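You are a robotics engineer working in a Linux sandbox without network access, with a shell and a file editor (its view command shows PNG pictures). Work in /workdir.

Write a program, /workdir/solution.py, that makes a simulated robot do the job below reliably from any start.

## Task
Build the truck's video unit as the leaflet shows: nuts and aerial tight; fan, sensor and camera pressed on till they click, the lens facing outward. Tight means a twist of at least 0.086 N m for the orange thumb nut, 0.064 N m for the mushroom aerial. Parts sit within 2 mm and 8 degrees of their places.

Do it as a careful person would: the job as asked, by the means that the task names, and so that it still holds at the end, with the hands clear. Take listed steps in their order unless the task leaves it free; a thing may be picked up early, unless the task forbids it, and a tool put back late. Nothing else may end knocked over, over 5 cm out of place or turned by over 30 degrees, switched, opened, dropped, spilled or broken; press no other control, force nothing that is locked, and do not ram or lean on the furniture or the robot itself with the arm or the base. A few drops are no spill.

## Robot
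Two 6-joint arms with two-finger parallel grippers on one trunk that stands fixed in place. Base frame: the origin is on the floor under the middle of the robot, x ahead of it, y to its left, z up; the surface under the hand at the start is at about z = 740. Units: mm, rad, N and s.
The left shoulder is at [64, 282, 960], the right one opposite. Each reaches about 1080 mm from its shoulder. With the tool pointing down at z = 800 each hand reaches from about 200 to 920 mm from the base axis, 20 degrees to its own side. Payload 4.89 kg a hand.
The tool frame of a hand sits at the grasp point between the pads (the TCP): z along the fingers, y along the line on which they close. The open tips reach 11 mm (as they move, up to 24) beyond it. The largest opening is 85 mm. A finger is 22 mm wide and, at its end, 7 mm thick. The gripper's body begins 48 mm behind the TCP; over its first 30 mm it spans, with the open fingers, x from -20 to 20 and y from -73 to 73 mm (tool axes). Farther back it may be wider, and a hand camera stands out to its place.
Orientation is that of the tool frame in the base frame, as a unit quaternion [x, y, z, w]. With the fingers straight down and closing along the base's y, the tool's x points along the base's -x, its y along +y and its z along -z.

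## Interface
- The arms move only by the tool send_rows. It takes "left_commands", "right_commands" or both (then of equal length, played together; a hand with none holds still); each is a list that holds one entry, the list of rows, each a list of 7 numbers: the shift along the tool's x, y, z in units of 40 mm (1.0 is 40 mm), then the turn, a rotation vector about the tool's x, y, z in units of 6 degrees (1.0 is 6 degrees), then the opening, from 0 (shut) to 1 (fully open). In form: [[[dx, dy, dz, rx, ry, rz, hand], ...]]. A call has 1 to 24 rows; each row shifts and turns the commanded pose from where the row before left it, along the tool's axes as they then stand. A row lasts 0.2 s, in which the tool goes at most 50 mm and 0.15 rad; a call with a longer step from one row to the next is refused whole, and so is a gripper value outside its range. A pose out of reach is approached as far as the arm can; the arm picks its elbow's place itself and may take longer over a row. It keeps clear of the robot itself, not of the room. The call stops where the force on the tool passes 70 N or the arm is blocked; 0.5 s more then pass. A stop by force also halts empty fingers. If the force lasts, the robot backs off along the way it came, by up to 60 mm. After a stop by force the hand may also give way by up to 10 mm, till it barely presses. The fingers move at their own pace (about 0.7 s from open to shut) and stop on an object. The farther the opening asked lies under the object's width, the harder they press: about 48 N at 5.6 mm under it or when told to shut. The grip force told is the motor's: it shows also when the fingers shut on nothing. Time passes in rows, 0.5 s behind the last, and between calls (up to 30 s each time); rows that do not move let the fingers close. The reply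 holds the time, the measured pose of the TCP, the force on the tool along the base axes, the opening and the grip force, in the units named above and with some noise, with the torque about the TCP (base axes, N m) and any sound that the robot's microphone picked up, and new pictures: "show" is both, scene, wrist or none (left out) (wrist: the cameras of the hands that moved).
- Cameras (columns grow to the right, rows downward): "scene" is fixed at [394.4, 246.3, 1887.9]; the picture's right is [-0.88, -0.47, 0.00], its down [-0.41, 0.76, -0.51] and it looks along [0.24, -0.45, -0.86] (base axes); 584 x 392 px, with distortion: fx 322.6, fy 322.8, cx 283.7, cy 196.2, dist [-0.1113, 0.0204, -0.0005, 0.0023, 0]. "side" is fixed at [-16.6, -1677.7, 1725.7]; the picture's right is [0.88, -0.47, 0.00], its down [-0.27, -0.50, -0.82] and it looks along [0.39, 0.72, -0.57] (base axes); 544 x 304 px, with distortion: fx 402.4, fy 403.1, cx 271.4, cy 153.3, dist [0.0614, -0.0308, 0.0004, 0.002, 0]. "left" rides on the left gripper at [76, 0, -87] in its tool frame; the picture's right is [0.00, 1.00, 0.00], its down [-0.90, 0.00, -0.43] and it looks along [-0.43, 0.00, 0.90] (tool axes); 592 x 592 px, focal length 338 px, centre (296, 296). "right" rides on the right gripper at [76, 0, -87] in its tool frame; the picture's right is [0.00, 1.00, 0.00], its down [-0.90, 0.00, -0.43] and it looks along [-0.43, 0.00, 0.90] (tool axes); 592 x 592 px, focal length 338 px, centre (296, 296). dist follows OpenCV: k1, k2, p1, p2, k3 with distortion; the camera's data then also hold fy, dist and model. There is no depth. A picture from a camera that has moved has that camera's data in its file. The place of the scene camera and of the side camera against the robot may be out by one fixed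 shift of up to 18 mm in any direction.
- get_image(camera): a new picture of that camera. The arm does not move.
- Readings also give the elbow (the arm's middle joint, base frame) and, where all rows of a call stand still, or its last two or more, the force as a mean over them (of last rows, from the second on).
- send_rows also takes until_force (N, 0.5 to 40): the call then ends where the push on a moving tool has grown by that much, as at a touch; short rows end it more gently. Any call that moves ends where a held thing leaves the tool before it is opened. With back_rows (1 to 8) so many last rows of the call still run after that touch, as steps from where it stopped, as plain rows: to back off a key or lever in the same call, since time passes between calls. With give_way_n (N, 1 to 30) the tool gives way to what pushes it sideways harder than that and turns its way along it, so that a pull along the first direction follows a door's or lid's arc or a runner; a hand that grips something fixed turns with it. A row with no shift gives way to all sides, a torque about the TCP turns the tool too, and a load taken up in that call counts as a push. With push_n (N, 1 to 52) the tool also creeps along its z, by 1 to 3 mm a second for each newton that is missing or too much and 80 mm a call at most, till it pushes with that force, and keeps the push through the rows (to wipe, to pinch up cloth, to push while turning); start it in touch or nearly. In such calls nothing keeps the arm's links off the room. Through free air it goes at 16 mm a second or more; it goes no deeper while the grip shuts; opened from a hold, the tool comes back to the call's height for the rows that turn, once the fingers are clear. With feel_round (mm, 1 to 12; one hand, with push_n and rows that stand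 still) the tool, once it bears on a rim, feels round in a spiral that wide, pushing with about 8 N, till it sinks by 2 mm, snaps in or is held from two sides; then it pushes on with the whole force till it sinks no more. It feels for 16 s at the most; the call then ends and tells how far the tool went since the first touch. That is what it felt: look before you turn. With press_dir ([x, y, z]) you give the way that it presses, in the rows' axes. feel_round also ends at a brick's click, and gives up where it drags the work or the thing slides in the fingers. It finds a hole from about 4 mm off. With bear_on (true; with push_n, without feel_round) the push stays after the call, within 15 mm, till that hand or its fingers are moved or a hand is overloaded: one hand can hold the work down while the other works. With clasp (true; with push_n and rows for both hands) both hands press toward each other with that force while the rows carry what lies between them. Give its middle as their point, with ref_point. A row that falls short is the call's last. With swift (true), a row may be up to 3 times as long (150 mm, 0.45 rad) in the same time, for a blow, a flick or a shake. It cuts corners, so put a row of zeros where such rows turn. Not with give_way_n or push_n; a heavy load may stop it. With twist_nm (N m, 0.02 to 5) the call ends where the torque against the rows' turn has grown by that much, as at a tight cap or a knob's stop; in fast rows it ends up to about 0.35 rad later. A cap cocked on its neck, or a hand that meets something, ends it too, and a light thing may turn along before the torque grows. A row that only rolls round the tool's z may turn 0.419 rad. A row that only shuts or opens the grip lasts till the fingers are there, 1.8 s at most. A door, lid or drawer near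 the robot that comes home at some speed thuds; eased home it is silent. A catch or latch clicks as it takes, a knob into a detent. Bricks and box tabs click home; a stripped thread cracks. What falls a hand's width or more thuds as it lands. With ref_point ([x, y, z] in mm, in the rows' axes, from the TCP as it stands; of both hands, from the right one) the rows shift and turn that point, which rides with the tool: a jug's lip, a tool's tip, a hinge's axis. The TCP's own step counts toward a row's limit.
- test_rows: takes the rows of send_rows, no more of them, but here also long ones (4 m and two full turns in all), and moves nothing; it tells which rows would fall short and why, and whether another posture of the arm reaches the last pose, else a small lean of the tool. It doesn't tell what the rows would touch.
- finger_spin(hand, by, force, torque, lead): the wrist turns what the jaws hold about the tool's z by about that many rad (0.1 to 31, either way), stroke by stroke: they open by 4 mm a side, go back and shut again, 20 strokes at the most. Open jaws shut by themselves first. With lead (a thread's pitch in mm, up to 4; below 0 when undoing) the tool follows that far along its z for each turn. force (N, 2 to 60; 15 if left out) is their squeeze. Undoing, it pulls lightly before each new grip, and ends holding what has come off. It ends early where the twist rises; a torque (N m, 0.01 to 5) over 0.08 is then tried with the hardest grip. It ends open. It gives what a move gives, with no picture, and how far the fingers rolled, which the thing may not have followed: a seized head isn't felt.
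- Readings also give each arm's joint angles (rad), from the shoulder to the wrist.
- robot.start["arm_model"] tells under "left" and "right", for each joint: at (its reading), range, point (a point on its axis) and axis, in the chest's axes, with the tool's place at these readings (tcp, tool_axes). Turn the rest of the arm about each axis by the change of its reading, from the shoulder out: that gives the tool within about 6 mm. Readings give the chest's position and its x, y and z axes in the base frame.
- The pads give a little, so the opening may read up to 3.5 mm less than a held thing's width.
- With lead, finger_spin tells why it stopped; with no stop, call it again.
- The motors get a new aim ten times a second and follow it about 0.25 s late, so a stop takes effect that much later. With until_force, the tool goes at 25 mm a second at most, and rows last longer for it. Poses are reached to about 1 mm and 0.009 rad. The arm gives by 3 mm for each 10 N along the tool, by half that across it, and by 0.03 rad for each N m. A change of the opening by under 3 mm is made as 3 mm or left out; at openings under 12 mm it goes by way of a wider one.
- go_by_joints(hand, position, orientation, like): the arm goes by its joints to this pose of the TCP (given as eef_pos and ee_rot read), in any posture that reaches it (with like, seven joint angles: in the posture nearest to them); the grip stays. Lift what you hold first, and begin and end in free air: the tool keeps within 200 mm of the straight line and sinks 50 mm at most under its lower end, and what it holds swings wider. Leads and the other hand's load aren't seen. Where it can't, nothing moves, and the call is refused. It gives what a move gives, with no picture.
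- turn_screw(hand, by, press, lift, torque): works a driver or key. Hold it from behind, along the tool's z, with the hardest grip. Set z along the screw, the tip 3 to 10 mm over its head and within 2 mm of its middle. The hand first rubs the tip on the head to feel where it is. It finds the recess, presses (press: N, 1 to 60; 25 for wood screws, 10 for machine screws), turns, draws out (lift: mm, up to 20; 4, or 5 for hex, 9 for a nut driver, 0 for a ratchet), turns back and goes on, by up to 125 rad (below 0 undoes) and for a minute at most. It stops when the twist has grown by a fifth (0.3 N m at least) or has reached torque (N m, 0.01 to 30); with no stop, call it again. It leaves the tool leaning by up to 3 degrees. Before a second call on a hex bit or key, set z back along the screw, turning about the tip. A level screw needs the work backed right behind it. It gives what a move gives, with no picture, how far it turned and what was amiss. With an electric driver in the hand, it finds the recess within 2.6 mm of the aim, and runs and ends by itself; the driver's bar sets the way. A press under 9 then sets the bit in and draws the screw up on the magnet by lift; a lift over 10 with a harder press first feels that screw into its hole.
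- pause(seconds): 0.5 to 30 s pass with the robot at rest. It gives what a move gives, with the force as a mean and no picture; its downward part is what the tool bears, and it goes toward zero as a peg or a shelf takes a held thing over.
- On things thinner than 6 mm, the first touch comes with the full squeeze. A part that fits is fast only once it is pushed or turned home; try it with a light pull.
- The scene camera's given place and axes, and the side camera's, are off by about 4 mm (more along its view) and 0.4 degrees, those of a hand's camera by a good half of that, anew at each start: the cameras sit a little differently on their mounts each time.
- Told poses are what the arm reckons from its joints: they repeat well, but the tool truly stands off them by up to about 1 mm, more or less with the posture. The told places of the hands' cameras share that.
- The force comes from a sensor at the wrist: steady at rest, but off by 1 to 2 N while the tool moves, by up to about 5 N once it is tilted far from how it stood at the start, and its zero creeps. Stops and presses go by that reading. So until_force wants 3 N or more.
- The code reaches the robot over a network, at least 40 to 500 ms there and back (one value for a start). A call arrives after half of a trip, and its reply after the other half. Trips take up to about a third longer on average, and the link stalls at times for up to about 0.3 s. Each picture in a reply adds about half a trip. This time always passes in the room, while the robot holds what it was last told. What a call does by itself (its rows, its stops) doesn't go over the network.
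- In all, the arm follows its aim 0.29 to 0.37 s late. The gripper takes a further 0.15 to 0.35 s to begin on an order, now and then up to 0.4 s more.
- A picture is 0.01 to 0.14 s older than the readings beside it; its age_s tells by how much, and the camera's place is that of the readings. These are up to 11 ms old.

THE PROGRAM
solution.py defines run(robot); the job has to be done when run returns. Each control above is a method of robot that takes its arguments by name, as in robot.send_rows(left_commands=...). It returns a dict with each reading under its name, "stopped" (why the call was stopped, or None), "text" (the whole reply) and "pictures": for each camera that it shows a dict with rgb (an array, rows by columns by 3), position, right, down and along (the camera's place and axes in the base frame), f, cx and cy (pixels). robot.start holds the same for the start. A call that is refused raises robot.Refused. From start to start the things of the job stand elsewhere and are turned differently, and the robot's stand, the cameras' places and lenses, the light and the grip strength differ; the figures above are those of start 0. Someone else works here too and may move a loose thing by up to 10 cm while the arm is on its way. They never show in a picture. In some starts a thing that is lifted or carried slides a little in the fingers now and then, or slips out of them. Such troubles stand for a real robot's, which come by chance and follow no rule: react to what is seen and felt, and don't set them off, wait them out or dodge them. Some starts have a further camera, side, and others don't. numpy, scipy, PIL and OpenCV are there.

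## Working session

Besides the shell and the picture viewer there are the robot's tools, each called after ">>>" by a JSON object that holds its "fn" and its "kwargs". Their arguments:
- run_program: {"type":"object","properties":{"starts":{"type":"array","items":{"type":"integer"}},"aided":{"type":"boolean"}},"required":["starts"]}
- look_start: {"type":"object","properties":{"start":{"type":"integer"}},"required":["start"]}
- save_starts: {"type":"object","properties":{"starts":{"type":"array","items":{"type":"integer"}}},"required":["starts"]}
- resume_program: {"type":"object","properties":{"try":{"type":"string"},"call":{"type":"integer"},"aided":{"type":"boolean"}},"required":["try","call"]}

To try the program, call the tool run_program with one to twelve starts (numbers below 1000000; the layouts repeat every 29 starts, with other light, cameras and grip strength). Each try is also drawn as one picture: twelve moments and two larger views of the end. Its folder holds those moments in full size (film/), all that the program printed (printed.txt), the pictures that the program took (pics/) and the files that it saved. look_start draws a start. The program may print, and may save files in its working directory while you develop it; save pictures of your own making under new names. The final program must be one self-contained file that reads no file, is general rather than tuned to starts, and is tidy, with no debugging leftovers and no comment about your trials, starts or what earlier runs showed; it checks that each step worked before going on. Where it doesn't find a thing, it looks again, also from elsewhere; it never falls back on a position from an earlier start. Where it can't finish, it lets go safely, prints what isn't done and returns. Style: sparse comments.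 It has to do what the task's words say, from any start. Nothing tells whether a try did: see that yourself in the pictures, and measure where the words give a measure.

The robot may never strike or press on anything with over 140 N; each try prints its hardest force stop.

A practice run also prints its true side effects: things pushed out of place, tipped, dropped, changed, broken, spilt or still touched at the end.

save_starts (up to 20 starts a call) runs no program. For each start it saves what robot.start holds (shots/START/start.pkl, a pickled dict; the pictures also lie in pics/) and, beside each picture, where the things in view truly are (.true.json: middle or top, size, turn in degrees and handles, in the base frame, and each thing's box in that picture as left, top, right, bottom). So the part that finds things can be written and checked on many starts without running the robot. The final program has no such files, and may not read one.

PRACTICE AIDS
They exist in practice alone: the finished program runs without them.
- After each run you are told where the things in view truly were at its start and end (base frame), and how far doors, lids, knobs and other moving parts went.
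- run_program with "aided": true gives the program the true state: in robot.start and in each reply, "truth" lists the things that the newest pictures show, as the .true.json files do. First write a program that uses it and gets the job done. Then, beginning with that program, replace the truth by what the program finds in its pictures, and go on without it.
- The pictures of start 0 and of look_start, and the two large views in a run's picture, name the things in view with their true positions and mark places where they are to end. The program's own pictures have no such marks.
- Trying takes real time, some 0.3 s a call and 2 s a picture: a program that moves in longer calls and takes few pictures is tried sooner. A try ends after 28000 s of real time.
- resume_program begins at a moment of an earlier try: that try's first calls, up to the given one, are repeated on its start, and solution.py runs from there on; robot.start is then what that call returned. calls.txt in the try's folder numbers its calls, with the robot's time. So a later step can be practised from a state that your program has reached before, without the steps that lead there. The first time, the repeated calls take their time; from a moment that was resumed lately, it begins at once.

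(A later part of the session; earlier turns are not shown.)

>>> {"fn": "run_program", "kwargs": {"starts": [1,2,4,8], "aided": true}}

```text
start 1: the program ran to its end; ended at 62 s after 57 calls; force stops 0; side effects: none; picture: runs/006_start1/film.png
truly, at the start (base frame, mm): red grommet middle [541.0, 207.0, 745.0], turned -96.0 degrees; brass standoff middle [537.0, -189.0, 747.0], turned 73.0 degrees; red grommet middle [586.0, 214.0, 751.0], turned -109.0 degrees; brass standoff middle [618.0, 181.0, 753.0], turned 5.0 degrees; red grommet middle [693.0, 256.0, 751.0], turned -127.0 degrees; brass standoff middle [622.0, -106.0, 753.0], turned -112.0 degrees; red grommet middle [739.0, 111.0, 751.0], turned 56.0 degrees; brass standoff middle [604.0, 112.0, 753.0], turned -168.0 degrees; green power board middle [534.0, 112.0, 750.0], turned -52.0 degrees; purple transmitter board middle [765.0, -116.0, 756.0], turned -131.0 degrees; orange thumb nut middle [616.0, -48.0, 754.0], turned -167.0 degrees; orange thumb nut middle [584.0, 3.0, 754.0], turned -49.0 degrees; round fan middle [770.0, 290.0, 751.0], turned -33.0 degrees; white camera middle [757.0, 223.0, 760.0], turned 178.0 degrees; yellow position sensor middle [531.0, -54.0, 747.0], turned -44.0 degrees; mushroom aerial middle [723.0, -34.0, 756.0], turned 101.0 degrees
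truly, at the end (base frame, mm): red grommet middle [541.0, 207.0, 745.0], turned -96.0 degrees; red grommet middle [586.0, 214.0, 751.0], turned -109.0 degrees; brass standoff middle [618.0, 181.0, 753.0], turned 5.0 degrees; red grommet middle [693.0, 256.0, 751.0], turned -127.0 degrees; red grommet middle [739.0, 111.0, 751.0], turned 57.0 degrees; brass standoff middle [604.0, 112.0, 753.0], turned -168.0 degrees; green power board middle [534.0, 112.0, 750.0], turned -52.0 degrees; purple transmitter board middle [765.0, -116.0, 756.0], turned -131.0 degrees; orange thumb nut middle [585.0, 1.0, 754.0], turned -51.0 degrees; round fan middle [770.0, 290.0, 751.0], turned -33.0 degrees; white camera middle [757.0, 223.0, 760.0], turned 178.0 degrees; mushroom aerial middle [720.0, -34.0, 755.0], turned 175.0 degrees; roof mount middle [665.0, 55.0, 768.0], turned -90.0 degrees; video kit board middle [665.0, 55.0, 747.0], turned -90.0 degrees; video unit leaflet middle [955.0, 72.0, 873.0], turned -91.0 degrees; transponder middle [715.0, 360.0, 748.0], turned -102.0 degrees
34 -2.04  2.82]  [ 658.9 -121.8  852.4] [0.26, 0.578, 0.0, 1.593, 2.171, 1.571, 0.26] [0.2, -0.2, 0.3] 85.1 0.0 None 36.6 30.6
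c [ 0.1  -2.3   0.74]  [ 660.8 -121.7  850.7] [0.26, 0.583, 0.0, 1.59, 2.173, 1.571, 0.26] [-0.2, -0.5, 0.5] 85.1 0.0 None 37.6 31.4
c [1.66 0.68 2.5 ]  [ 662.2 -119.1  852.8] [0.264, 0.585, 0.0, 1.58, 2.166, 1.571, 0.264] [-0.5, -0.8, 0.1] 85.1 0.1 None 38.5 32.1
c [-2.76  0.17 -0.24]  [ 658.4 -119.1  849.4] [0.264, 0.583, 0.0, 1.595, 2.178, 1.571, 0.265] [-0.1, -0.3, 0.3] 85.1 0.0 None 39.5 32.8
c [-2.63  0.85  2.12]  [ 657.2 -119.   852.2] [0.265, 0.578, 0.0, 1.595, 2.173, 1.571, 0.265] [-0.1, -0.7, 0.1] 85.1 0.1 None 40.5 33.6
c [ 0.56 -1.44  2.04]  [ 661.2 -121.   852.1] [0.26, 0.583, 0.0, 1.587, 2.169, 1.571, 0.262] [0.2, -0.1, 0.3] 85.1 0.1 None 41.5 34.6
c [0.06 0.07 1.52]  [ 660.6 -119.6  852. ] [0.264, 0.583, 0.0, 1.585, 2.169, 1.571, 0.264] [0.2, -0.4, 0.4] 85.1 0.0 None 42.4 35.3
c [-2.11  1.92  1.1 ]  [ 657.9 -118.   850.9] [0.265, 0.581, 0.0, 1.592, 2.175, 1.571, 0.267] [0.0, -0.6, 0.3] 85.1 0.0 None 43.4 36.0
c [ 1.72 -1.85  1.81]  [ 661.9 -121.2  851.9] [0.26, 0.585, 0.0, 1.585, 2.168, 1.571, 0.26] [-0.5, -0.1, 0.4] 85.1 0.1 None 44.4 36.8
c [-1.85 -2.51  2.13]  [ 659.2 -122.3  851.9] [0.26, 0.578, 0.0, 1.595, 2.173, 1.571, 0.26] [-0.1, -0.1, 0.6] 85.1 0.0 None 45.3 37.6
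c [ 2.17  2.26 -0.17]  [ 663.1 -117.4  849.7] [0.265, 0.592, 0.0, 1.576, 2.168, 1.571, 0.265] [-0.4, -0.6, 0.2] 85.1 0.0 None 46.4 38.4
over [737.4 111.7 830.4] [0.508, 1.059, 0.0, 0.759, 1.817, 1.571, 0.51] [-0.6, -0.3, 0.3] 24.1 0.2 None 48.4 40.1
down [739.9 110.4 771.2] [0.506, 1.119, 0.0, 0.796, 1.916, 1.569, 0.508] [0.1, -0.4, 0.8] 24.1 0.0 None 49.6 40.9
grip [739.1 111.  772.6] [0.506, 1.117, 0.0, 0.798, 1.915, 1.569, 0.508] [-0.1, -0.3, 0.7] 11.5 41.9 None 51.2 42.6
lift [738.6 111.2 825.7] [0.51, 1.066, 0.0, 0.754, 1.82, 1.578, 0.506] [-0.1, -0.2, 0.2] 11.5 41.4 None 52.5 45.0
pause [738.6 111.2 825.7] [0.51, 1.068, 0.0, 0.754, 1.82, 1.578, 0.506] [-0.2, -0.1, -0.2] 11.5 42.0 None 55.2 48.8
down [739.5 111.1 772.2] [0.508, 1.117, 0.0, 0.796, 1.918, 1.573, 0.503] [-0.4, -0.2, 1.3] 11.5 41.2 None 56.4 50.6
open [738.7 111.5 772.2] [0.506, 1.119, 0.0, 0.794, 1.911, 1.566, 0.511] [-0.4, -0.3, 0.4] 24.4 0.2 None 58.1 54.2
lift [738.7 111.1 825. ] [0.51, 1.07, 0.0, 0.749, 1.815, 1.578, 0.513] [-0.6, 0.0, 0.0] 24.4 0.0 None 59.2 55.1
pause [738.7 111.1 825. ] [0.51, 1.07, 0.0, 0.749, 1.813, 1.576, 0.515] [-0.2, -0.4, 0.3] 24.4 0.1 None 61.8 56.8

start 2: the program ran to its end; ended at 68 s after 57 calls; force stops 0; side effects: none; picture: runs/006_start2/film.png
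truly, at the start (base frame, mm): red grommet middle [727.0, 301.0, 751.0], turned -152.0 degrees; brass standoff middle [709.0, 222.0, 753.0], turned 21.0 degrees; red grommet middle [767.0, 214.0, 751.0], turned 9.0 degrees; brass standoff middle [743.0, -117.0, 753.0], turned 83.0 degrees; red grommet middle [636.0, 295.0, 751.0], turned -115.0 degrees; brass standoff middle [556.0, 81.0, 753.0], turned -143.0 degrees; red grommet middle [608.0, 86.0, 751.0], turned 75.0 degrees; brass standoff middle [597.0, 4.0, 753.0], turned -114.0 degrees; green power board middle [757.0, -31.0, 752.0], turned -71.0 degrees; purple transmitter board middle [665.0, -80.0, 756.0], turned -90.0 degrees; orange thumb nut middle [532.0, -180.0, 748.0], turned -125.0 degrees; orange thumb nut middle [579.0, 42.0, 754.0], turned -44.0 degrees; round fan middle [773.0, 278.0, 751.0], turned 173.0 degrees; white camera middle [654.0, 179.0, 760.0], turned -152.0 degrees; yellow position sensor middle [797.0, 123.0, 747.0], turned 176.0 degrees; mushroom aerial middle [746.0, 152.0, 756.0], turned 80.0 degrees
truly, at the end (base frame, mm): red grommet middle [727.0, 300.0, 751.0], turned -152.0 degrees; brass standoff middle [709.0, 221.0, 753.0], turned 21.0 degrees; red grommet middle [767.0, 213.0, 751.0], turned 9.0 degrees; brass standoff middle [743.0, -118.0, 753.0], turned 83.0 degrees; red grommet middle [636.0, 294.0, 751.0], turned -115.0 degrees; brass standoff middle [556.0, 80.0, 753.0], turned -143.0 degrees; red grommet middle [605.0, 79.0, 752.0], turned 1.0 degrees; brass standoff middle [597.0, 3.0, 753.0], turned -114.0 degrees; green power board middle [757.0, -32.0, 752.0], turned -71.0 degrees; purple transmitter board middle [665.0, -81.0, 756.0], turned -90.0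 degrees; orange thumb nut middle [580.0, 39.0, 754.0], turned -46.0 degrees; round fan middle [773.0, 277.0, 751.0], turned 173.0 degrees; white camera middle [654.0, 178.0, 760.0], turned -152.0 degrees; yellow position sensor middle [797.0, 123.0, 747.0], turned 176.0 degrees; mushroom aerial middle [743.0, 152.0, 755.0], turned 154.0 degrees; roof mount middle [665.0, 54.0, 768.0], turned -90.0 degrees
16 -2.36 -2.37]  [ 661.3 -123.1  847.9] [0.258, 0.586, 0.0, 1.592, 2.178, 1.569, 0.257] [0.0, -0.1, 0.5] 85.1 0.0 None 40.6 33.8
c [-1.79  2.31  1.08]  [ 658.2 -118.6  851.1] [0.265, 0.581, 0.0, 1.592, 2.173, 1.571, 0.264] [-0.2, -0.2, 0.1] 85.1 0.1 None 41.7 34.7
c [ 2.1   0.87 -0.56]  [ 662.3 -119.5  849.5] [0.262, 0.59, 0.0, 1.583, 2.173, 1.569, 0.262] [-0.2, 0.0, 0.5] 85.1 0.1 None 42.8 35.5
c [0.1  0.56 2.17]  [ 660.6 -120.4  852.3] [0.262, 0.581, 0.0, 1.588, 2.169, 1.569, 0.26] [0.1, -0.2, 0.3] 85.1 0.0 None 43.9 36.3
c [-0.37  2.35  0.68]  [ 659.5 -118.5  850.5] [0.265, 0.585, 0.0, 1.588, 2.173, 1.571, 0.264] [-0.1, 0.1, -0.1] 85.1 0.2 None 45.0 37.3
c [ 1.98 -0.01  1.16]  [ 662.2 -120.4  851.4] [0.26, 0.586, 0.0, 1.583, 2.169, 1.569, 0.26] [0.1, -0.1, 0.2] 85.1 0.0 None 46.1 38.2
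c [-0.97  0.14 -1.7 ]  [ 659.1 -120.6  848.3] [0.262, 0.585, 0.0, 1.595, 2.18, 1.571, 0.26] [0.1, -0.1, 0.4] 85.1 0.1 None 47.1 39.0
c [-2.4  -2.77  1.21]  [ 657.8 -123.5  851.3] [0.258, 0.576, 0.0, 1.6, 2.176, 1.569, 0.257] [0.2, 0.0, 0.2] 85.1 0.0 None 48.2 39.8
c [-0.26  2.39  2.01]  [ 659.9 -118.6  852.5] [0.265, 0.583, 0.0, 1.587, 2.168, 1.571, 0.264] [-0.2, -0.3, -0.3] 85.1 0.0 None 49.3 40.6
c [-0.69  2.84  0.55]  [ 659.3 -117.4  850.4] [0.267, 0.585, 0.0, 1.588, 2.173, 1.571, 0.265] [-0.3, -0.5, 0.2] 85.1 0.0 None 50.4 41.6
c [ 1.6  -0.56 -1.82]  [ 661.8 -121.   848.2] [0.26, 0.59, 0.0, 1.587, 2.176, 1.569, 0.258] [-0.2, 0.0, 0.3] 85.1 0.1 None 51.5 42.5
over [608.3  86.1 829.6] [0.565, 0.766, 0.0, 1.325, 2.087, 1.574, 0.565] [0.1, -0.4, 0.6] 24.3 0.1 None 53.4 44.0
down [608.9  87.3 777.3] [0.564, 0.834, 0.0, 1.354, 2.19, 1.567, 0.564] [-1.3, 1.7, 10.2] 25.0 2.1 None 54.7 46.6
grip [608.6  88.6 777.5] [0.565, 0.833, 0.0, 1.358, 2.201, 1.564, 0.572] [-1.0, 5.6, 22.3] 11.2 49.3 None 56.5 55.6
lift [606.8  82.1 814.6] [0.564, 0.78, 0.0, 1.34, 2.11, 1.58, 0.562] [-0.1, -0.2, 0.4] 11.2 48.7 None 58.0 62.3
pause [606.8  82.1 814.6] [0.564, 0.78, 0.0, 1.34, 2.11, 1.58, 0.562] [-0.1, -0.1, 0.4] 11.2 48.7 None 61.2 67.3
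down [608.7  86.1 777.7] [0.565, 0.833, 0.0, 1.356, 2.189, 1.573, 0.562] [-1.5, -3.0, 10.1] 11.2 48.6 None 62.3 70.3
open [608.3  86.1 769.4] [0.565, 0.845, 0.0, 1.354, 2.197, 1.571, 0.562] [-0.3, -2.0, 7.7] 23.7 0.3 None 64.0 89.0
lift [607.4  86.  823.3] [0.565, 0.771, 0.0, 1.333, 2.101, 1.571, 0.572] [0.2, 0.0, -0.3] 23.0 0.1 None 65.3 98.2
pause [607.4  86.  823.3] [0.565, 0.771, 0.0, 1.332, 2.101, 1.571, 0.572] [0.1, -0.3, 0.2] 23.0 0.1 None 68.0 99.9

start 4: the program ran to its end; ended at 61 s after 57 calls; force stops 0; side effects: none; picture: runs/006_start4/film.png
truly, at the start (base frame, mm): red grommet middle [766.0, 288.0, 751.0], turned 167.0 degrees; brass standoff middle [799.0, -198.0, 747.0], turned -93.0 degrees; red grommet middle [613.0, -1.0, 751.0], turned 71.0 degrees; brass standoff middle [636.0, 170.0, 753.0], turned -142.0 degrees; red grommet middle [595.0, 101.0, 751.0], turned -38.0 degrees; brass standoff middle [796.0, 127.0, 747.0], turned 73.0 degrees; red grommet middle [556.0, 70.0, 751.0], turned 134.0 degrees; brass standoff middle [746.0, -185.0, 753.0], turned 159.0 degrees; green power board middle [696.0, 198.0, 752.0], turned 29.0 degrees; purple transmitter board middle [531.0, -77.0, 754.0], turned -57.0 degrees; orange thumb nut middle [687.0, -185.0, 754.0], turned 109.0 degrees; orange thumb nut middle [558.0, 190.0, 754.0], turned -1.0 degrees; round fan middle [721.0, 279.0, 751.0], turned 119.0 degrees; white camera middle [557.0, 111.0, 760.0], turned -64.0 degrees; yellow position sensor middle [715.0, -76.0, 753.0], turned -90.0 degrees; mushroom aerial middle [785.0, -1.0, 753.0], turned 14.0 degrees
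truly, at the end (base frame, mm): red grommet middle [766.0, 288.0, 751.0], turned 167.0 degrees; red grommet middle [613.0, -1.0, 751.0], turned 71.0 degrees; brass standoff middle [636.0, 170.0, 753.0], turned -142.0 degrees; red grommet middle [595.0, 101.0, 751.0], turned -38.0 degrees; red grommet middle [556.0, 70.0, 751.0], turned 134.0 degrees; brass standoff middle [746.0, -185.0, 753.0], turned 159.0 degrees; green power board middle [696.0, 198.0, 752.0], turned 29.0 degrees; purple transmitter board middle [531.0, -77.0, 754.0], turned -57.0 degrees; orange thumb nut middle [687.0, -185.0, 754.0], turned 109.0 degrees; orange thumb nut middle [558.0, 190.0, 754.0], turned -1.0 degrees; round fan middle [721.0, 279.0, 751.0], turned 119.0 degrees; white camera middle [557.0, 111.0, 760.0], turned -64.0 degrees; yellow position sensor middle [715.0, -76.0, 753.0], turned -90.0 degrees; mushroom aerial middle [785.0, -1.0, 753.0], turned 14.0 degrees; roof mount middle [665.0, 55.0, 768.0], turned -90.0 degrees; video kit board middle [665.0, 55.0, 747.0], turned -90.0 degrees
-2.37]  [ 661.2 -122.   847.3] [0.258, 0.588, 0.0, 1.592, 2.18, 1.569, 0.26] [0.0, 0.3, -0.2] 85.1 0.1 None 35.6 29.9
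c [-1.79  2.31  1.08]  [ 657.9 -117.9  851.1] [0.267, 0.581, 0.0, 1.592, 2.171, 1.571, 0.267] [0.1, -0.1, 0.0] 85.1 0.0 None 36.8 30.7
c [ 2.1   0.87 -0.56]  [ 662.2 -119.   849.5] [0.264, 0.59, 0.0, 1.581, 2.171, 1.569, 0.264] [-0.1, 0.0, -0.1] 85.1 0.1 None 37.8 31.4
c [0.1  0.56 2.17]  [ 659.7 -119.1  852.6] [0.264, 0.581, 0.0, 1.587, 2.168, 1.571, 0.265] [0.5, 0.3, -0.3] 85.1 0.1 None 38.7 32.1
c [-0.37  2.35  0.68]  [ 660.  -117.8  850.5] [0.265, 0.586, 0.0, 1.585, 2.171, 1.571, 0.267] [-0.1, 0.0, 0.0] 85.1 0.1 None 39.6 32.8
c [ 1.98 -0.01  1.16]  [ 661.8 -120.3  851.7] [0.262, 0.585, 0.0, 1.583, 2.168, 1.569, 0.262] [-0.4, 0.2, -0.4] 85.1 0.1 None 40.7 33.9
c [-0.97  0.14 -1.7 ]  [ 659.  -119.7  848.7] [0.264, 0.585, 0.0, 1.593, 2.178, 1.571, 0.264] [0.2, 0.2, -0.1] 85.1 0.0 None 41.6 34.6
c [-2.4  -2.77  1.21]  [ 657.5 -122.8  850.8] [0.258, 0.576, 0.0, 1.6, 2.178, 1.569, 0.26] [-0.1, 0.2, 0.0] 85.1 0.1 None 42.8 35.5
c [-0.26  2.39  2.01]  [ 659.7 -117.6  851.6] [0.265, 0.585, 0.0, 1.585, 2.168, 1.571, 0.267] [0.0, -0.2, -0.2] 85.1 0.1 None 43.8 36.2
c [-0.69  2.84  0.55]  [ 659.1 -116.5  850.5] [0.267, 0.585, 0.0, 1.587, 2.171, 1.571, 0.269] [-0.2, -0.2, -0.1] 85.1 0.0 None 44.7 36.9
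c [ 1.6  -0.56 -1.82]  [ 661.5 -120.2  848.2] [0.262, 0.59, 0.0, 1.587, 2.175, 1.569, 0.264] [-0.1, 0.7, -0.1] 85.1 0.0 None 45.6 37.8
over [612.8  -0.7 829.9] [0.456, 0.656, 0.0, 1.525, 2.182, 1.571, 0.449] [-0.1, -0.2, -0.3] 23.5 0.0 None 47.2 39.0
down [612.9  -1.7 771.7] [0.454, 0.74, 0.0, 1.557, 2.299, 1.571, 0.456] [0.4, 0.1, 0.0] 23.5 0.1 None 48.4 39.9
grip [612.7  -1.1 772.5] [0.454, 0.738, 0.0, 1.555, 2.297, 1.571, 0.457] [0.0, 0.4, -0.3] 10.8 46.0 None 49.9 41.6
lift [613.9  -0.6 825.8] [0.454, 0.663, 0.0, 1.524, 2.189, 1.571, 0.449] [0.4, 0.3, -0.6] 10.8 45.8 None 51.3 44.2
pause [613.9  -0.6 825.8] [0.454, 0.663, 0.0, 1.524, 2.189, 1.571, 0.449] [0.4, 0.0, -0.3] 10.8 46.0 None 54.2 48.5
down [612.4  -1.4 772. ] [0.454, 0.74, 0.0, 1.555, 2.293, 1.571, 0.457] [-0.6, 0.1, 1.1] 10.8 45.8 None 55.5 50.7
open [613.1  -0.8 772.1] [0.454, 0.742, 0.0, 1.552, 2.292, 1.571, 0.449] [-0.5, 0.1, -0.1] 24.0 0.1 None 57.0 54.1
lift [612.6  -1.2 825.6] [0.454, 0.661, 0.0, 1.529, 2.19, 1.571, 0.457] [0.0, -0.2, -0.6] 24.0 0.0 None 58.1 54.9
pause [612.6  -1.2 825.6] [0.454, 0.663, 0.0, 1.527, 2.189, 1.571, 0.457] [-0.2, -0.5, -0.6] 24.0 0.1 None 60.8 56.6

start 8: the program ran to its end; ended at 69 s after 57 calls; force stops 0; side effects: none; picture: runs/006_start8/film.png
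truly, at the start (base frame, mm): red grommet middle [577.0, -42.0, 751.0], turned -56.0 degrees; brass standoff middle [615.0, -164.0, 753.0], turned 41.0 degrees; red grommet middle [730.0, 294.0, 751.0], turned -51.0 degrees; brass standoff middle [761.0, -187.0, 753.0], turned 131.0 degrees; red grommet middle [534.0, 173.0, 745.0], turned -132.0 degrees; brass standoff middle [725.0, -97.0, 753.0], turned -95.0 degrees; red grommet middle [754.0, 183.0, 751.0], turned 78.0 degrees; brass standoff middle [767.0, 85.0, 753.0], turned 31.0 degrees; green power board middle [761.0, -35.0, 752.0], turned -29.0 degrees; purple transmitter board middle [635.0, -77.0, 756.0], turned -32.0 degrees; orange thumb nut middle [797.0, -146.0, 748.0], turned 95.0 degrees; orange thumb nut middle [681.0, 207.0, 754.0], turned 15.0 degrees; round fan middle [775.0, 288.0, 751.0], turned -17.0 degrees; white camera middle [603.0, 162.0, 760.0], turned -125.0 degrees; yellow position sensor middle [577.0, 69.0, 753.0], turned 110.0 degrees; mushroom aerial middle [688.0, -142.0, 755.0], turned 156.0 degrees
truly, at the end (base frame, mm): red grommet middle [577.0, -42.0, 751.0], turned -56.0 degrees; brass standoff middle [615.0, -164.0, 753.0], turned 41.0 degrees; red grommet middle [730.0, 294.0, 751.0], turned -51.0 degrees; red grommet middle [534.0, 173.0, 745.0], turned -132.0 degrees; red grommet middle [754.0, 183.0, 751.0], turned 78.0 degrees; green power board middle [761.0, -35.0, 752.0], turned -29.0 degrees; purple transmitter board middle [635.0, -77.0, 756.0], turned -32.0 degrees; orange thumb nut middle [797.0, -146.0, 748.0], turned 95.0 degrees; orange thumb nut middle [681.0, 207.0, 754.0], turned 15.0 degrees; round fan middle [775.0, 288.0, 751.0], turned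 -17.0 degrees; white camera middle [603.0, 162.0, 760.0], turned -125.0 degrees; yellow position sensor middle [577.0, 69.0, 753.0], turned 110.0 degrees; mushroom aerial middle [688.0, -142.0, 755.0], turned 156.0 degrees; roof mount middle [665.0, 55.0, 768.0], turned -90.0 degrees; video kit board middle [665.0, 55.0, 747.0], turned -90.0 degrees; folded club t-shirt middle [601.0, -328.0, 771.0], turned -89.0 degrees
9 1.11 0.9 ]  [ 663.1 -119.   850.8] [0.264, 0.59, 0.0, 1.578, 2.166, 1.571, 0.264] [0.2, -0.5, -0.3] 85.3 0.0 None 40.5 33.9
c [ 1.13 -0.67 -2.19]  [ 661.2 -120.9  847.5] [0.26, 0.588, 0.0, 1.59, 2.178, 1.571, 0.262] [0.3, -0.2, -0.7] 85.3 0.0 None 41.6 34.7
c [ 1.33  0.15 -1.14]  [ 661.7 -120.1  848.8] [0.262, 0.59, 0.0, 1.585, 2.173, 1.571, 0.264] [0.2, 0.3, -0.2] 85.3 0.1 None 42.8 35.6
c [-0.08  2.34  2.6 ]  [ 659.6 -117.5  852.9] [0.267, 0.583, 0.0, 1.585, 2.166, 1.571, 0.267] [0.9, 0.4, -0.5] 85.3 0.0 None 43.9 36.4
c [-0.85  0.43 -1.07]  [ 659.6 -119.6  848.4] [0.264, 0.586, 0.0, 1.592, 2.176, 1.571, 0.264] [0.4, 0.4, 0.2] 85.3 0.1 None 45.1 37.5
c [ 0.57 -0.97 -0.65]  [ 660.3 -121.2  849.4] [0.26, 0.585, 0.0, 1.59, 2.175, 1.571, 0.262] [-0.2, 0.0, 0.1] 85.3 0.0 None 46.1 38.4
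c [ 2.34 -1.64  0.74]  [ 662.4 -122.2  850.4] [0.258, 0.586, 0.0, 1.585, 2.171, 1.571, 0.258] [-0.4, 0.0, -0.7] 85.3 0.1 None 47.2 39.2
c [-2.5   2.    1.72]  [ 657.6 -118.2  851.6] [0.265, 0.579, 0.0, 1.593, 2.173, 1.571, 0.267] [0.4, 0.7, -0.5] 85.3 0.0 None 48.3 40.0
c [-1.56  2.26 -2.65]  [ 658.2 -117.4  847.2] [0.267, 0.588, 0.0, 1.592, 2.18, 1.571, 0.269] [-0.1, -0.1, -0.1] 85.3 0.1 None 49.4 40.8
c [-0.98 -2.1  -0.3 ]  [ 658.2 -122.1  849.7] [0.26, 0.581, 0.0, 1.597, 2.178, 1.571, 0.262] [0.2, 0.1, -0.4] 85.3 0.1 None 50.5 41.9
c [ 1.78 -1.62 -2.69]  [ 661.2 -121.5  847.4] [0.26, 0.59, 0.0, 1.59, 2.178, 1.571, 0.26] [0.2, 0.0, -0.1] 85.3 0.0 None 51.6 42.7
over [577.1 -42.3 830.2] [0.421, 0.555, 0.0, 1.705, 2.26, 1.573, 0.421] [0.7, -0.3, 0.0] 23.5 0.0 None 53.8 44.3
down [577.4 -42.3 771.4] [0.421, 0.651, 0.0, 1.735, 2.384, 1.573, 0.421] [0.5, -0.3, 0.6] 23.5 0.1 None 55.0 45.3
grip [577.4 -42.2 772.4] [0.421, 0.648, 0.0, 1.735, 2.382, 1.573, 0.421] [0.5, 0.0, 0.7] 11.1 46.0 None 56.8 47.3
lift [576.6 -41.6 825.7] [0.422, 0.56, 0.0, 1.71, 2.271, 1.571, 0.414] [-0.2, -0.7, -0.4] 11.1 45.0 None 58.5 50.0
pause [576.6 -41.6 825.7] [0.422, 0.56, 0.0, 1.71, 2.272, 1.571, 0.414] [-0.1, -0.1, -0.4] 11.1 45.4 None 61.6 54.2
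down [576.5 -41.7 772.4] [0.422, 0.648, 0.0, 1.737, 2.388, 1.571, 0.422] [0.8, -0.1, 0.7] 11.1 46.2 None 62.9 56.1
open [577.3 -42.2 771.5] [0.421, 0.649, 0.0, 1.737, 2.388, 1.571, 0.421] [0.6, 0.0, -0.1] 24.0 0.1 None 64.6 59.8
lift [576.9 -42.2 826.1] [0.417, 0.56, 0.0, 1.707, 2.265, 1.564, 0.419] [-0.3, -0.1, 0.2] 24.0 0.0 None 65.9 60.7
pause [576.9 -42.2 826.1] [0.417, 0.562, 0.0, 1.707, 2.264, 1.564, 0.419] [-0.1, -0.3, -0.2] 24.0 0.1 None 68.6 62.6
```

```bash
cd /workdir; ls runs; for d in $(ls -d runs/* | tail -4); do head -1 $d/printed.txt; tail -9 $d/printed.txt | cut -c1-200; done;  head -47 $(ls -d runs/* | tail -1)/printed.txt | cut -c1-110
```

```text
003_start0
004_start0
005_start0
006_start1
006_start2
006_start4
006_start8
T0 1798505763.6955223
over [737.4 111.7 830.4] [0.508, 1.059, 0.0, 0.759, 1.817, 1.571, 0.51] [-0.6, -0.3, 0.3] 24.1 0.2 None 48.4 40.1
down [739.9 110.4 771.2] [0.506, 1.119, 0.0, 0.796, 1.916, 1.569, 0.508] [0.1, -0.4, 0.8] 24.1 0.0 None 49.6 40.9
grip [739.1 111.  772.6] [0.506, 1.117, 0.0, 0.798, 1.915, 1.569, 0.508] [-0.1, -0.3, 0.7] 11.5 41.9 None 51.2 42.6
lift [738.6 111.2 825.7] [0.51, 1.066, 0.0, 0.754, 1.82, 1.578, 0.506] [-0.1, -0.2, 0.2] 11.5 41.4 None 52.5 45.0
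pause [738.6 111.2 825.7] [0.51, 1.068, 0.0, 0.754, 1.82, 1.578, 0.506] [-0.2, -0.1, -0.2] 11.5 42.0 None 55.2 48.8
down [739.5 111.1 772.2] [0.508, 1.117, 0.0, 0.796, 1.918, 1.573, 0.503] [-0.4, -0.2, 1.3] 11.5 41.2 None 56.4 50.6
open [738.7 111.5 772.2] [0.506, 1.119, 0.0, 0.794, 1.911, 1.566, 0.511] [-0.4, -0.3, 0.4] 24.4 0.2 None 58.1 54.2
lift [738.7 111.1 825. ] [0.51, 1.07, 0.0, 0.749, 1.815, 1.578, 0.513] [-0.6, 0.0, 0.0] 24.4 0.0 None 59.2 55.1
pause [738.7 111.1 825. ] [0.51, 1.07, 0.0, 0.749, 1.813, 1.576, 0.515] [-0.2, -0.4, 0.3] 24.4 0.1 None 61.8 56.8
T0 1798505763.690501
over [608.3  86.1 829.6] [0.565, 0.766, 0.0, 1.325, 2.087, 1.574, 0.565] [0.1, -0.4, 0.6] 24.3 0.1 None 53.4 44.0
down [608.9  87.3 777.3] [0.564, 0.834, 0.0, 1.354, 2.19, 1.567, 0.564] [-1.3, 1.7, 10.2] 25.0 2.1 None 54.7 46.6
grip [608.6  88.6 777.5] [0.565, 0.833, 0.0, 1.358, 2.201, 1.564, 0.572] [-1.0, 5.6, 22.3] 11.2 49.3 None 56.5 55.6
lift [606.8  82.1 814.6] [0.564, 0.78, 0.0, 1.34, 2.11, 1.58, 0.562] [-0.1, -0.2, 0.4] 11.2 48.7 None 58.0 62.3
pause [606.8  82.1 814.6] [0.564, 0.78, 0.0, 1.34, 2.11, 1.58, 0.562] [-0.1, -0.1, 0.4] 11.2 48.7 None 61.2 67.3
down [608.7  86.1 777.7] [0.565, 0.833, 0.0, 1.356, 2.189, 1.573, 0.562] [-1.5, -3.0, 10.1] 11.2 48.6 None 62.3 70.3
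open [608.3  86.1 769.4] [0.565, 0.845, 0.0, 1.354, 2.197, 1.571, 0.562] [-0.3, -2.0, 7.7] 23.7 0.3 None 64.0 89.0
lift [607.4  86.  823.3] [0.565, 0.771, 0.0, 1.333, 2.101, 1.571, 0.572] [0.2, 0.0, -0.3] 23.0 0.1 None 65.3 98.2
pause [607.4  86.  823.3] [0.565, 0.771, 0.0, 1.332, 2.101, 1.571, 0.572] [0.1, -0.3, 0.2] 23.0 0.1 None 68.0 99.9
T0 1798505763.7609336
over [612.8  -0.7 829.9] [0.456, 0.656, 0.0, 1.525, 2.182, 1.571, 0.449] [-0.1, -0.2, -0.3] 23.5 0.0 None 47.2 39.0
down [612.9  -1.7 771.7] [0.454, 0.74, 0.0, 1.557, 2.299, 1.571, 0.456] [0.4, 0.1, 0.0] 23.5 0.1 None 48.4 39.9
grip [612.7  -1.1 772.5] [0.454, 0.738, 0.0, 1.555, 2.297, 1.571, 0.457] [0.0, 0.4, -0.3] 10.8 46.0 None 49.9 41.6
lift [613.9  -0.6 825.8] [0.454, 0.663, 0.0, 1.524, 2.189, 1.571, 0.449] [0.4, 0.3, -0.6] 10.8 45.8 None 51.3 44.2
pause [613.9  -0.6 825.8] [0.454, 0.663, 0.0, 1.524, 2.189, 1.571, 0.449] [0.4, 0.0, -0.3] 10.8 46.0 None 54.2 48.5
down [612.4  -1.4 772. ] [0.454, 0.74, 0.0, 1.555, 2.293, 1.571, 0.457] [-0.6, 0.1, 1.1] 10.8 45.8 None 55.5 50.7
open [613.1  -0.8 772.1] [0.454, 0.742, 0.0, 1.552, 2.292, 1.571, 0.449] [-0.5, 0.1, -0.1] 24.0 0.1 None 57.0 54.1
lift [612.6  -1.2 825.6] [0.454, 0.661, 0.0, 1.529, 2.19, 1.571, 0.457] [0.0, -0.2, -0.6] 24.0 0.0 None 58.1 54.9
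pause [612.6  -1.2 825.6] [0.454, 0.663, 0.0, 1.527, 2.189, 1.571, 0.457] [-0.2, -0.5, -0.6] 24.0 0.1 None 60.8 56.6
T0 1798505763.9225748
over [577.1 -42.3 830.2] [0.421, 0.555, 0.0, 1.705, 2.26, 1.573, 0.421] [0.7, -0.3, 0.0] 23.5 0.0 None 53.8 44.3
down [577.4 -42.3 771.4] [0.421, 0.651, 0.0, 1.735, 2.384, 1.573, 0.421] [0.5, -0.3, 0.6] 23.5 0.1 None 55.0 45.3
grip [577.4 -42.2 772.4] [0.421, 0.648, 0.0, 1.735, 2.382, 1.573, 0.421] [0.5, 0.0, 0.7] 11.1 46.0 None 56.8 47.3
lift [576.6 -41.6 825.7] [0.422, 0.56, 0.0, 1.71, 2.271, 1.571, 0.414] [-0.2, -0.7, -0.4] 11.1 45.0 None 58.5 50.0
pause [576.6 -41.6 825.7] [0.422, 0.56, 0.0, 1.71, 2.272, 1.571, 0.414] [-0.1, -0.1, -0.4] 11.1 45.4 None 61.6 54.2
down [576.5 -41.7 772.4] [0.422, 0.648, 0.0, 1.737, 2.388, 1.571, 0.422] [0.8, -0.1, 0.7] 11.1 46.2 None 62.9 56.1
open [577.3 -42.2 771.5] [0.421, 0.649, 0.0, 1.737, 2.388, 1.571, 0.421] [0.6, 0.0, -0.1] 24.0 0.1 None 64.6 59.8
lift [576.9 -42.2 826.1] [0.417, 0.56, 0.0, 1.707, 2.265, 1.564, 0.419] [-0.3, -0.1, 0.2] 24.0 0.0 None 65.9 60.7
pause [576.9 -42.2 826.1] [0.417, 0.562, 0.0, 1.707, 2.264, 1.564, 0.419] [-0.1, -0.3, -0.2] 24.0 0.1 None 68.6 62.6
T0 1798505763.9225748
go [ 660.  -119.8  849.9] [0.264, 0.586, 0.0, 1.587, 2.169, 1.573, 0.264] [0.6, 0.3, 0.6] 85.3 0.0 None 3.5 2.
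c [-0.07  0.13  0.  ]  [ 660.1 -119.8  849.9] [0.262, 0.585, 0.0, 1.59, 2.175, 1.571, 0.264] [0.0, 0.2, 0.1] 8
c [-0.13  0.27  0.  ]  [ 660.1 -119.8  849.8] [0.262, 0.585, 0.0, 1.588, 2.173, 1.571, 0.264] [0.1, 0.0, -0.1]
c [-0.2  0.4  0. ]  [ 660.1 -119.8  849.8] [0.262, 0.585, 0.0, 1.59, 2.173, 1.571, 0.264] [0.2, 0.0, 0.2] 85.3
c [-0.27  0.54  0.  ]  [ 660.1 -119.8  849.8] [0.262, 0.585, 0.0, 1.588, 2.173, 1.571, 0.264] [0.0, -0.1, 0.1]
c [-0.34  0.67  0.  ]  [ 659.1 -119.4  849.9] [0.264, 0.585, 0.0, 1.592, 2.175, 1.571, 0.265] [0.3, -0.4, -0.1
c [-0.4  0.8  0. ]  [ 659.  -119.4  849.8] [0.264, 0.585, 0.0, 1.59, 2.175, 1.571, 0.265] [0.2, -0.4, -0.1] 85
c [-0.47  0.94  0.  ]  [ 659.  -119.4  849.9] [0.264, 0.585, 0.0, 1.59, 2.175, 1.571, 0.265] [0.2, -0.3, -0.1]
c [-0.54  1.07  0.  ]  [ 659.  -119.4  849.9] [0.264, 0.585, 0.0, 1.59, 2.175, 1.571, 0.265] [0.0, -0.2, -0.3]
c [-0.6   1.21  0.  ]  [ 659.1 -119.4  849.9] [0.264, 0.585, 0.0, 1.59, 2.175, 1.571, 0.265] [0.3, -0.1, 0.3] 
c [-0.67  1.34  0.  ]  [ 659.1 -119.4  849.9] [0.264, 0.585, 0.0, 1.59, 2.175, 1.571, 0.265] [0.1, -0.1, 0.1] 
c [-0.74  1.48  0.  ]  [ 659.1 -119.4  849.9] [0.264, 0.585, 0.0, 1.59, 2.175, 1.571, 0.265] [0.3, -0.3, 0.2] 
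c [-0.8   1.61  0.  ]  [ 659.1 -119.4  849.9] [0.264, 0.585, 0.0, 1.59, 2.175, 1.571, 0.265] [0.2, -0.1, 0.0] 
c [-0.74  1.48  0.  ]  [ 659.1 -119.4  849.9] [0.264, 0.585, 0.0, 1.59, 2.175, 1.571, 0.265] [0.2, -0.2, 0.0] 
c [-0.67  1.34  0.  ]  [ 659.1 -119.4  849.8] [0.264, 0.585, 0.0, 1.59, 2.175, 1.571, 0.265] [0.2, 0.0, -0.2] 
c [-0.6   1.21  0.  ]  [ 659.1 -119.4  849.9] [0.264, 0.585, 0.0, 1.59, 2.175, 1.571, 0.265] [-0.1, -0.3, -0.1
c [-0.54  1.07  0.  ]  [ 659.1 -119.4  849.8] [0.264, 0.585, 0.0, 1.59, 2.175, 1.571, 0.265] [0.2, -0.3, 0.0] 
c [-0.47  0.94  0.  ]  [ 659.1 -119.4  849.8] [0.264, 0.585, 0.0, 1.59, 2.175, 1.571, 0.265] [0.3, -0.4, -0.3]
c [-0.4  0.8  0. ]  [ 659.1 -119.4  849.9] [0.264, 0.585, 0.0, 1.59, 2.175, 1.571, 0.265] [0.3, -0.2, 0.1] 85.
c [-0.34  0.67  0.  ]  [ 659.  -119.4  849.8] [0.264, 0.585, 0.0, 1.59, 2.175, 1.571, 0.265] [0.1, -0.2, -0.2]
c [-0.27  0.54  0.  ]  [ 659.  -119.4  849.8] [0.264, 0.585, 0.0, 1.59, 2.175, 1.571, 0.265] [-0.1, -0.1, -0.1
c [-0.2  0.4  0. ]  [ 660.  -120.   849.7] [0.264, 0.585, 0.0, 1.59, 2.173, 1.571, 0.264] [0.5, -0.2, 0.1] 85.
c [-0.13  0.27  0.  ]  [ 659.9 -119.9  849.8] [0.264, 0.585, 0.0, 1.59, 2.173, 1.571, 0.264] [0.1, 0.1, 0.3] 8
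c [-0.07  0.13  0.  ]  [ 659.9 -119.9  849.8] [0.264, 0.585, 0.0, 1.59, 2.173, 1.571, 0.264] [0.1, -0.5, 0.3] 
c [0. 0. 0.]  [ 659.9 -119.9  849.8] [0.264, 0.585, 0.0, 1.59, 2.173, 1.571, 0.264] [0.2, -0.1, 0.3] 85.3 0.2 
c [ 0.82 -1.38 -2.75]  [ 660.8 -121.6  846.9] [0.26, 0.588, 0.0, 1.592, 2.18, 1.571, 0.26] [0.3, 0.1, 0.5] 85.
c [-2.9   1.88  2.48]  [ 657.3 -118.2  851.9] [0.267, 0.579, 0.0, 1.593, 2.171, 1.571, 0.267] [0.0, -0.3, -0.1
c [0.64 1.38 0.26]  [ 660.3 -118.8  849.8] [0.264, 0.586, 0.0, 1.587, 2.171, 1.571, 0.265] [-0.1, 0.2, -0.4] 8
c [ 2.61  1.9  -2.98]  [ 663.2 -118.3  847. ] [0.264, 0.595, 0.0, 1.58, 2.175, 1.571, 0.265] [0.2, -0.6, 0.6] 
c [ 2.14 -2.8   1.38]  [ 662.2 -123.1  851.6] [0.257, 0.585, 0.0, 1.587, 2.169, 1.571, 0.258] [-0.4, -0.1, -0.
c [-1.95  2.18  0.25]  [ 658.3 -118.1  850.1] [0.267, 0.583, 0.0, 1.592, 2.175, 1.571, 0.267] [0.2, -0.4, 0.6]
c [-1.2  -0.46 -2.83]  [ 659.  -120.6  847.2] [0.262, 0.586, 0.0, 1.595, 2.182, 1.571, 0.264] [-0.6, -0.6, -0.
c [-2.25  1.02  0.88]  [ 657.6 -118.8  850.9] [0.265, 0.579, 0.0, 1.595, 2.175, 1.571, 0.265] [0.2, 0.1, -0.8]
c [ 0.69 -0.7   2.98]  [ 660.5 -120.8  852.9] [0.262, 0.581, 0.0, 1.587, 2.168, 1.571, 0.262] [0.2, 0.5, -0.7]
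c [2.89 1.11 0.9 ]  [ 663.1 -119.   850.8] [0.264, 0.59, 0.0, 1.578, 2.166, 1.571, 0.264] [0.2, -0.5, -0.3] 85
c [ 1.13 -0.67 -2.19]  [ 661.2 -120.9  847.5] [0.26, 0.588, 0.0, 1.59, 2.178, 1.571, 0.262] [0.3, -0.2, -0.7] 
c [ 1.33  0.15 -1.14]  [ 661.7 -120.1  848.8] [0.262, 0.59, 0.0, 1.585, 2.173, 1.571, 0.264] [0.2, 0.3, -0.2] 
c [-0.08  2.34  2.6 ]  [ 659.6 -117.5  852.9] [0.267, 0.583, 0.0, 1.585, 2.166, 1.571, 0.267] [0.9, 0.4, -0.5]
c [-0.85  0.43 -1.07]  [ 659.6 -119.6  848.4] [0.264, 0.586, 0.0, 1.592, 2.176, 1.571, 0.264] [0.4, 0.4, 0.2] 
c [ 0.57 -0.97 -0.65]  [ 660.3 -121.2  849.4] [0.26, 0.585, 0.0, 1.59, 2.175, 1.571, 0.262] [-0.2, 0.0, 0.1] 8
c [ 2.34 -1.64  0.74]  [ 662.4 -122.2  850.4] [0.258, 0.586, 0.0, 1.585, 2.171, 1.571, 0.258] [-0.4, 0.0, -0.7
c [-2.5   2.    1.72]  [ 657.6 -118.2  851.6] [0.265, 0.579, 0.0, 1.593, 2.173, 1.571, 0.267] [0.4, 0.7, -0.5]
c [-1.56  2.26 -2.65]  [ 658.2 -117.4  847.2] [0.267, 0.588, 0.0, 1.592, 2.18, 1.571, 0.269] [-0.1, -0.1, -0.1
c [-0.98 -2.1  -0.3 ]  [ 658.2 -122.1  849.7] [0.26, 0.581, 0.0, 1.597, 2.178, 1.571, 0.262] [0.2, 0.1, -0.4] 
c [ 1.78 -1.62 -2.69]  [ 661.2 -121.5  847.4] [0.26, 0.59, 0.0, 1.59, 2.178, 1.571, 0.26] [0.2, 0.0, -0.1] 85.
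over [577.1 -42.3 830.2] [0.421, 0.555, 0.0, 1.705, 2.26, 1.573, 0.421] [0.7, -0.3, 0.0] 23.5 0.0 None 53.8 44
```

```bash
cd /workdir; cat > lib0.py <<'E'
import numpy as np, cv2, pickle, time
from scipy.spatial.transform import Rotation as Rot
DOWN=np.diag([-1.,1.,-1.])
D=np.radians
def rz(a): return Rot.from_rotvec([0,0,a]).as_matrix()
def ry(a): return Rot.from_rotvec([0,a,0]).as_matrix()
def rx(a): return Rot.from_rotvec([a,0,0]).as_matrix()
CAM=np.array([76.,0,-87]); CAMR=np.array([[0,1,0],[-.9031,0,-.4294],[-.4294,0,.9031]]).T
def view_pose(t,R,dist,row):
    d=CAMR@np.array([0,(row-296)/338.5,1]); d/=np.linalg.norm(d)
    return np.array(t,float)-R@(CAM+dist*d)
class Arm:
    def __init__(s,robot,side):
        s.r=robot; s.side=side; s.upd(robot.start); s.g=min(1,s.last[side+'_opening']/85); s.sync()
    def sync(s): s.cp=s.p.copy(); s.cR=s.R.copy()
    def upd(s,o):
        s.last=o
        s.p=np.array(o[s.side+'_eef_pos'],float); s.R=Rot.from_quat(o[s.side+'_ee_rot']).as_matrix()
    def rows(s,p,R,g,step=45,ang=0.14):
        rv=Rot.from_matrix(s.cR.T@R).as_rotvec(); d=np.array(p)-s.cp
        n=int(max(1,np.ceil(np.linalg.norm(d)/step),np.ceil(np.linalg.norm(rv)/ang)))
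        out=[];Rc=s.cR
        for i in range(n):
            out.append([*(Rc.T@d/n/40),*(rv/n/np.radians(6)),g]); Rc=Rc@Rot.from_rotvec(rv/n).as_matrix()
        return [[float(x) for x in r] for r in out]
    def send(s,rows,**k):
        o=s.r.send_rows(**{s.side+'_commands':[rows]},**k); s.upd(o); return o
    def go(s,p,R=None,g=None,step=45,**k):
        if R is None: R=s.cR
        if g is not None: s.g=g
        rows=s.rows(p,R,s.g,step)
        for i in range(0,len(rows),24):
            o=s.send(rows[i:i+24],**k)
            if o['stopped']: break
        s.cp=np.array(p,float); s.cR=R
        if o['stopped'] or np.linalg.norm(s.p-s.cp)>3: s.sync()
        return o
    def pic(s):
        o=s.r.get_image(camera=s.side); s.shot=o; return o['pictures'][s.side]
E
cat lib0.py > solution.py; cat >> solution.py <<'E'
def run(robot):
    A={'left':Arm(robot,'left'),'right':Arm(robot,'right')}
    home={'left':[430,430,1050],'right':[430,-430,1050]}
    data=[]; known={}
    def snap(a,tag):
        p=a.pic(); T=a.shot.get('truth',[])
        for t in T: known[t['name']]=t
        p=dict(p); p['png']=cv2.imencode('.png',p.pop('rgb'))[1]
        data.append(dict(side=a.side,tag=tag,pic=p,truth=T,p=a.p.copy(),R=a.R.copy(),q=a.last[a.side+'_joint angles'],w=a.last[a.side+'_opening']))
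        return T
    def reach(a,p):
        b=np.array([60,420 if a.side=='left' else -420]); d=np.array(p[:2])-b; n=np.linalg.norm(d)
        lim=np.hypot(np.sqrt(805**2-(p[2]+242-960)**2)+100,134)
        if n>lim: p=np.r_[b+d*lim/n,p[2]]
        return p
    A['left'].go(home['left'],DOWN)
    R=A['right']; R.go([620,-20,1060],DOWN); T=snap(R,'first')
    M=np.array(known['roof mount']['centre']) if 'roof mount' in known else np.array([680.,55,0]); M[2]=749
    parts=[t for t in T if t['name'].split()[-1] in('grommet','standoff','nut','fan','camera','sensor','aerial') or t['name'].startswith(('green','purple'))]
    parts0=[t for t in robot.start['truth'] if t['name'].split()[-1] in('grommet','standoff','nut','fan','camera','sensor','aerial') or t['name'].startswith(('green','purple'))]
    for side in('right','left'):
        a=A[side]; sg=1 if side=='left' else -1
        a.go([M[0]-50,M[1]+sg*60,950],DOWN)
        for dx,dy in[(-60,60),(-60,200),(70,200),(70,60)]:
            a.go(reach(a,[M[0]+dx,M[1]+sg*dy,890]),DOWN); snap(a,'survey')
        for yaw,ty,tx in[(-75,0,0),(0,-22,0),(0,0,0),(0,0,sg*-22),(75,0,0)]:
            Rr=rz(D(yaw))@rx(D(tx))@ry(D(ty))@DOWN
            p=view_pose(M,Rr,185 if ty==0 else 200,235); p[2]=max(p[2],830)
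            a.go(p,Rr); snap(a,'calib')
        a.go([M[0],M[1],850],DOWN)
        mine=sorted([t for t in parts0 if (t['centre'][1]>M[1])==(side=='left')],key=lambda t:t['centre'][0])
        for t in mine:
            c=np.array(t['centre'])
            for off in([76-10,0],[-5,-sg*35]):
                a.go(reach(a,[c[0]+off[0],c[1]+off[1],815]),DOWN) if c[0]+off[0]<M[0]+165 else a.go(reach(a,[c[0]-20,c[1]+sg*35,815]),DOWN)
                snap(a,'part:%s:%d,%d'%(t['name'],c[0],c[1]))
        a.go([a.p[0]-50,a.p[1],950]); a.go(home[side],DOWN)
    pickle.dump(dict(data=data,known=known,start_truth=robot.start['truth']),open('data.pkl','wb'))
E
```

```text
(no output)
```

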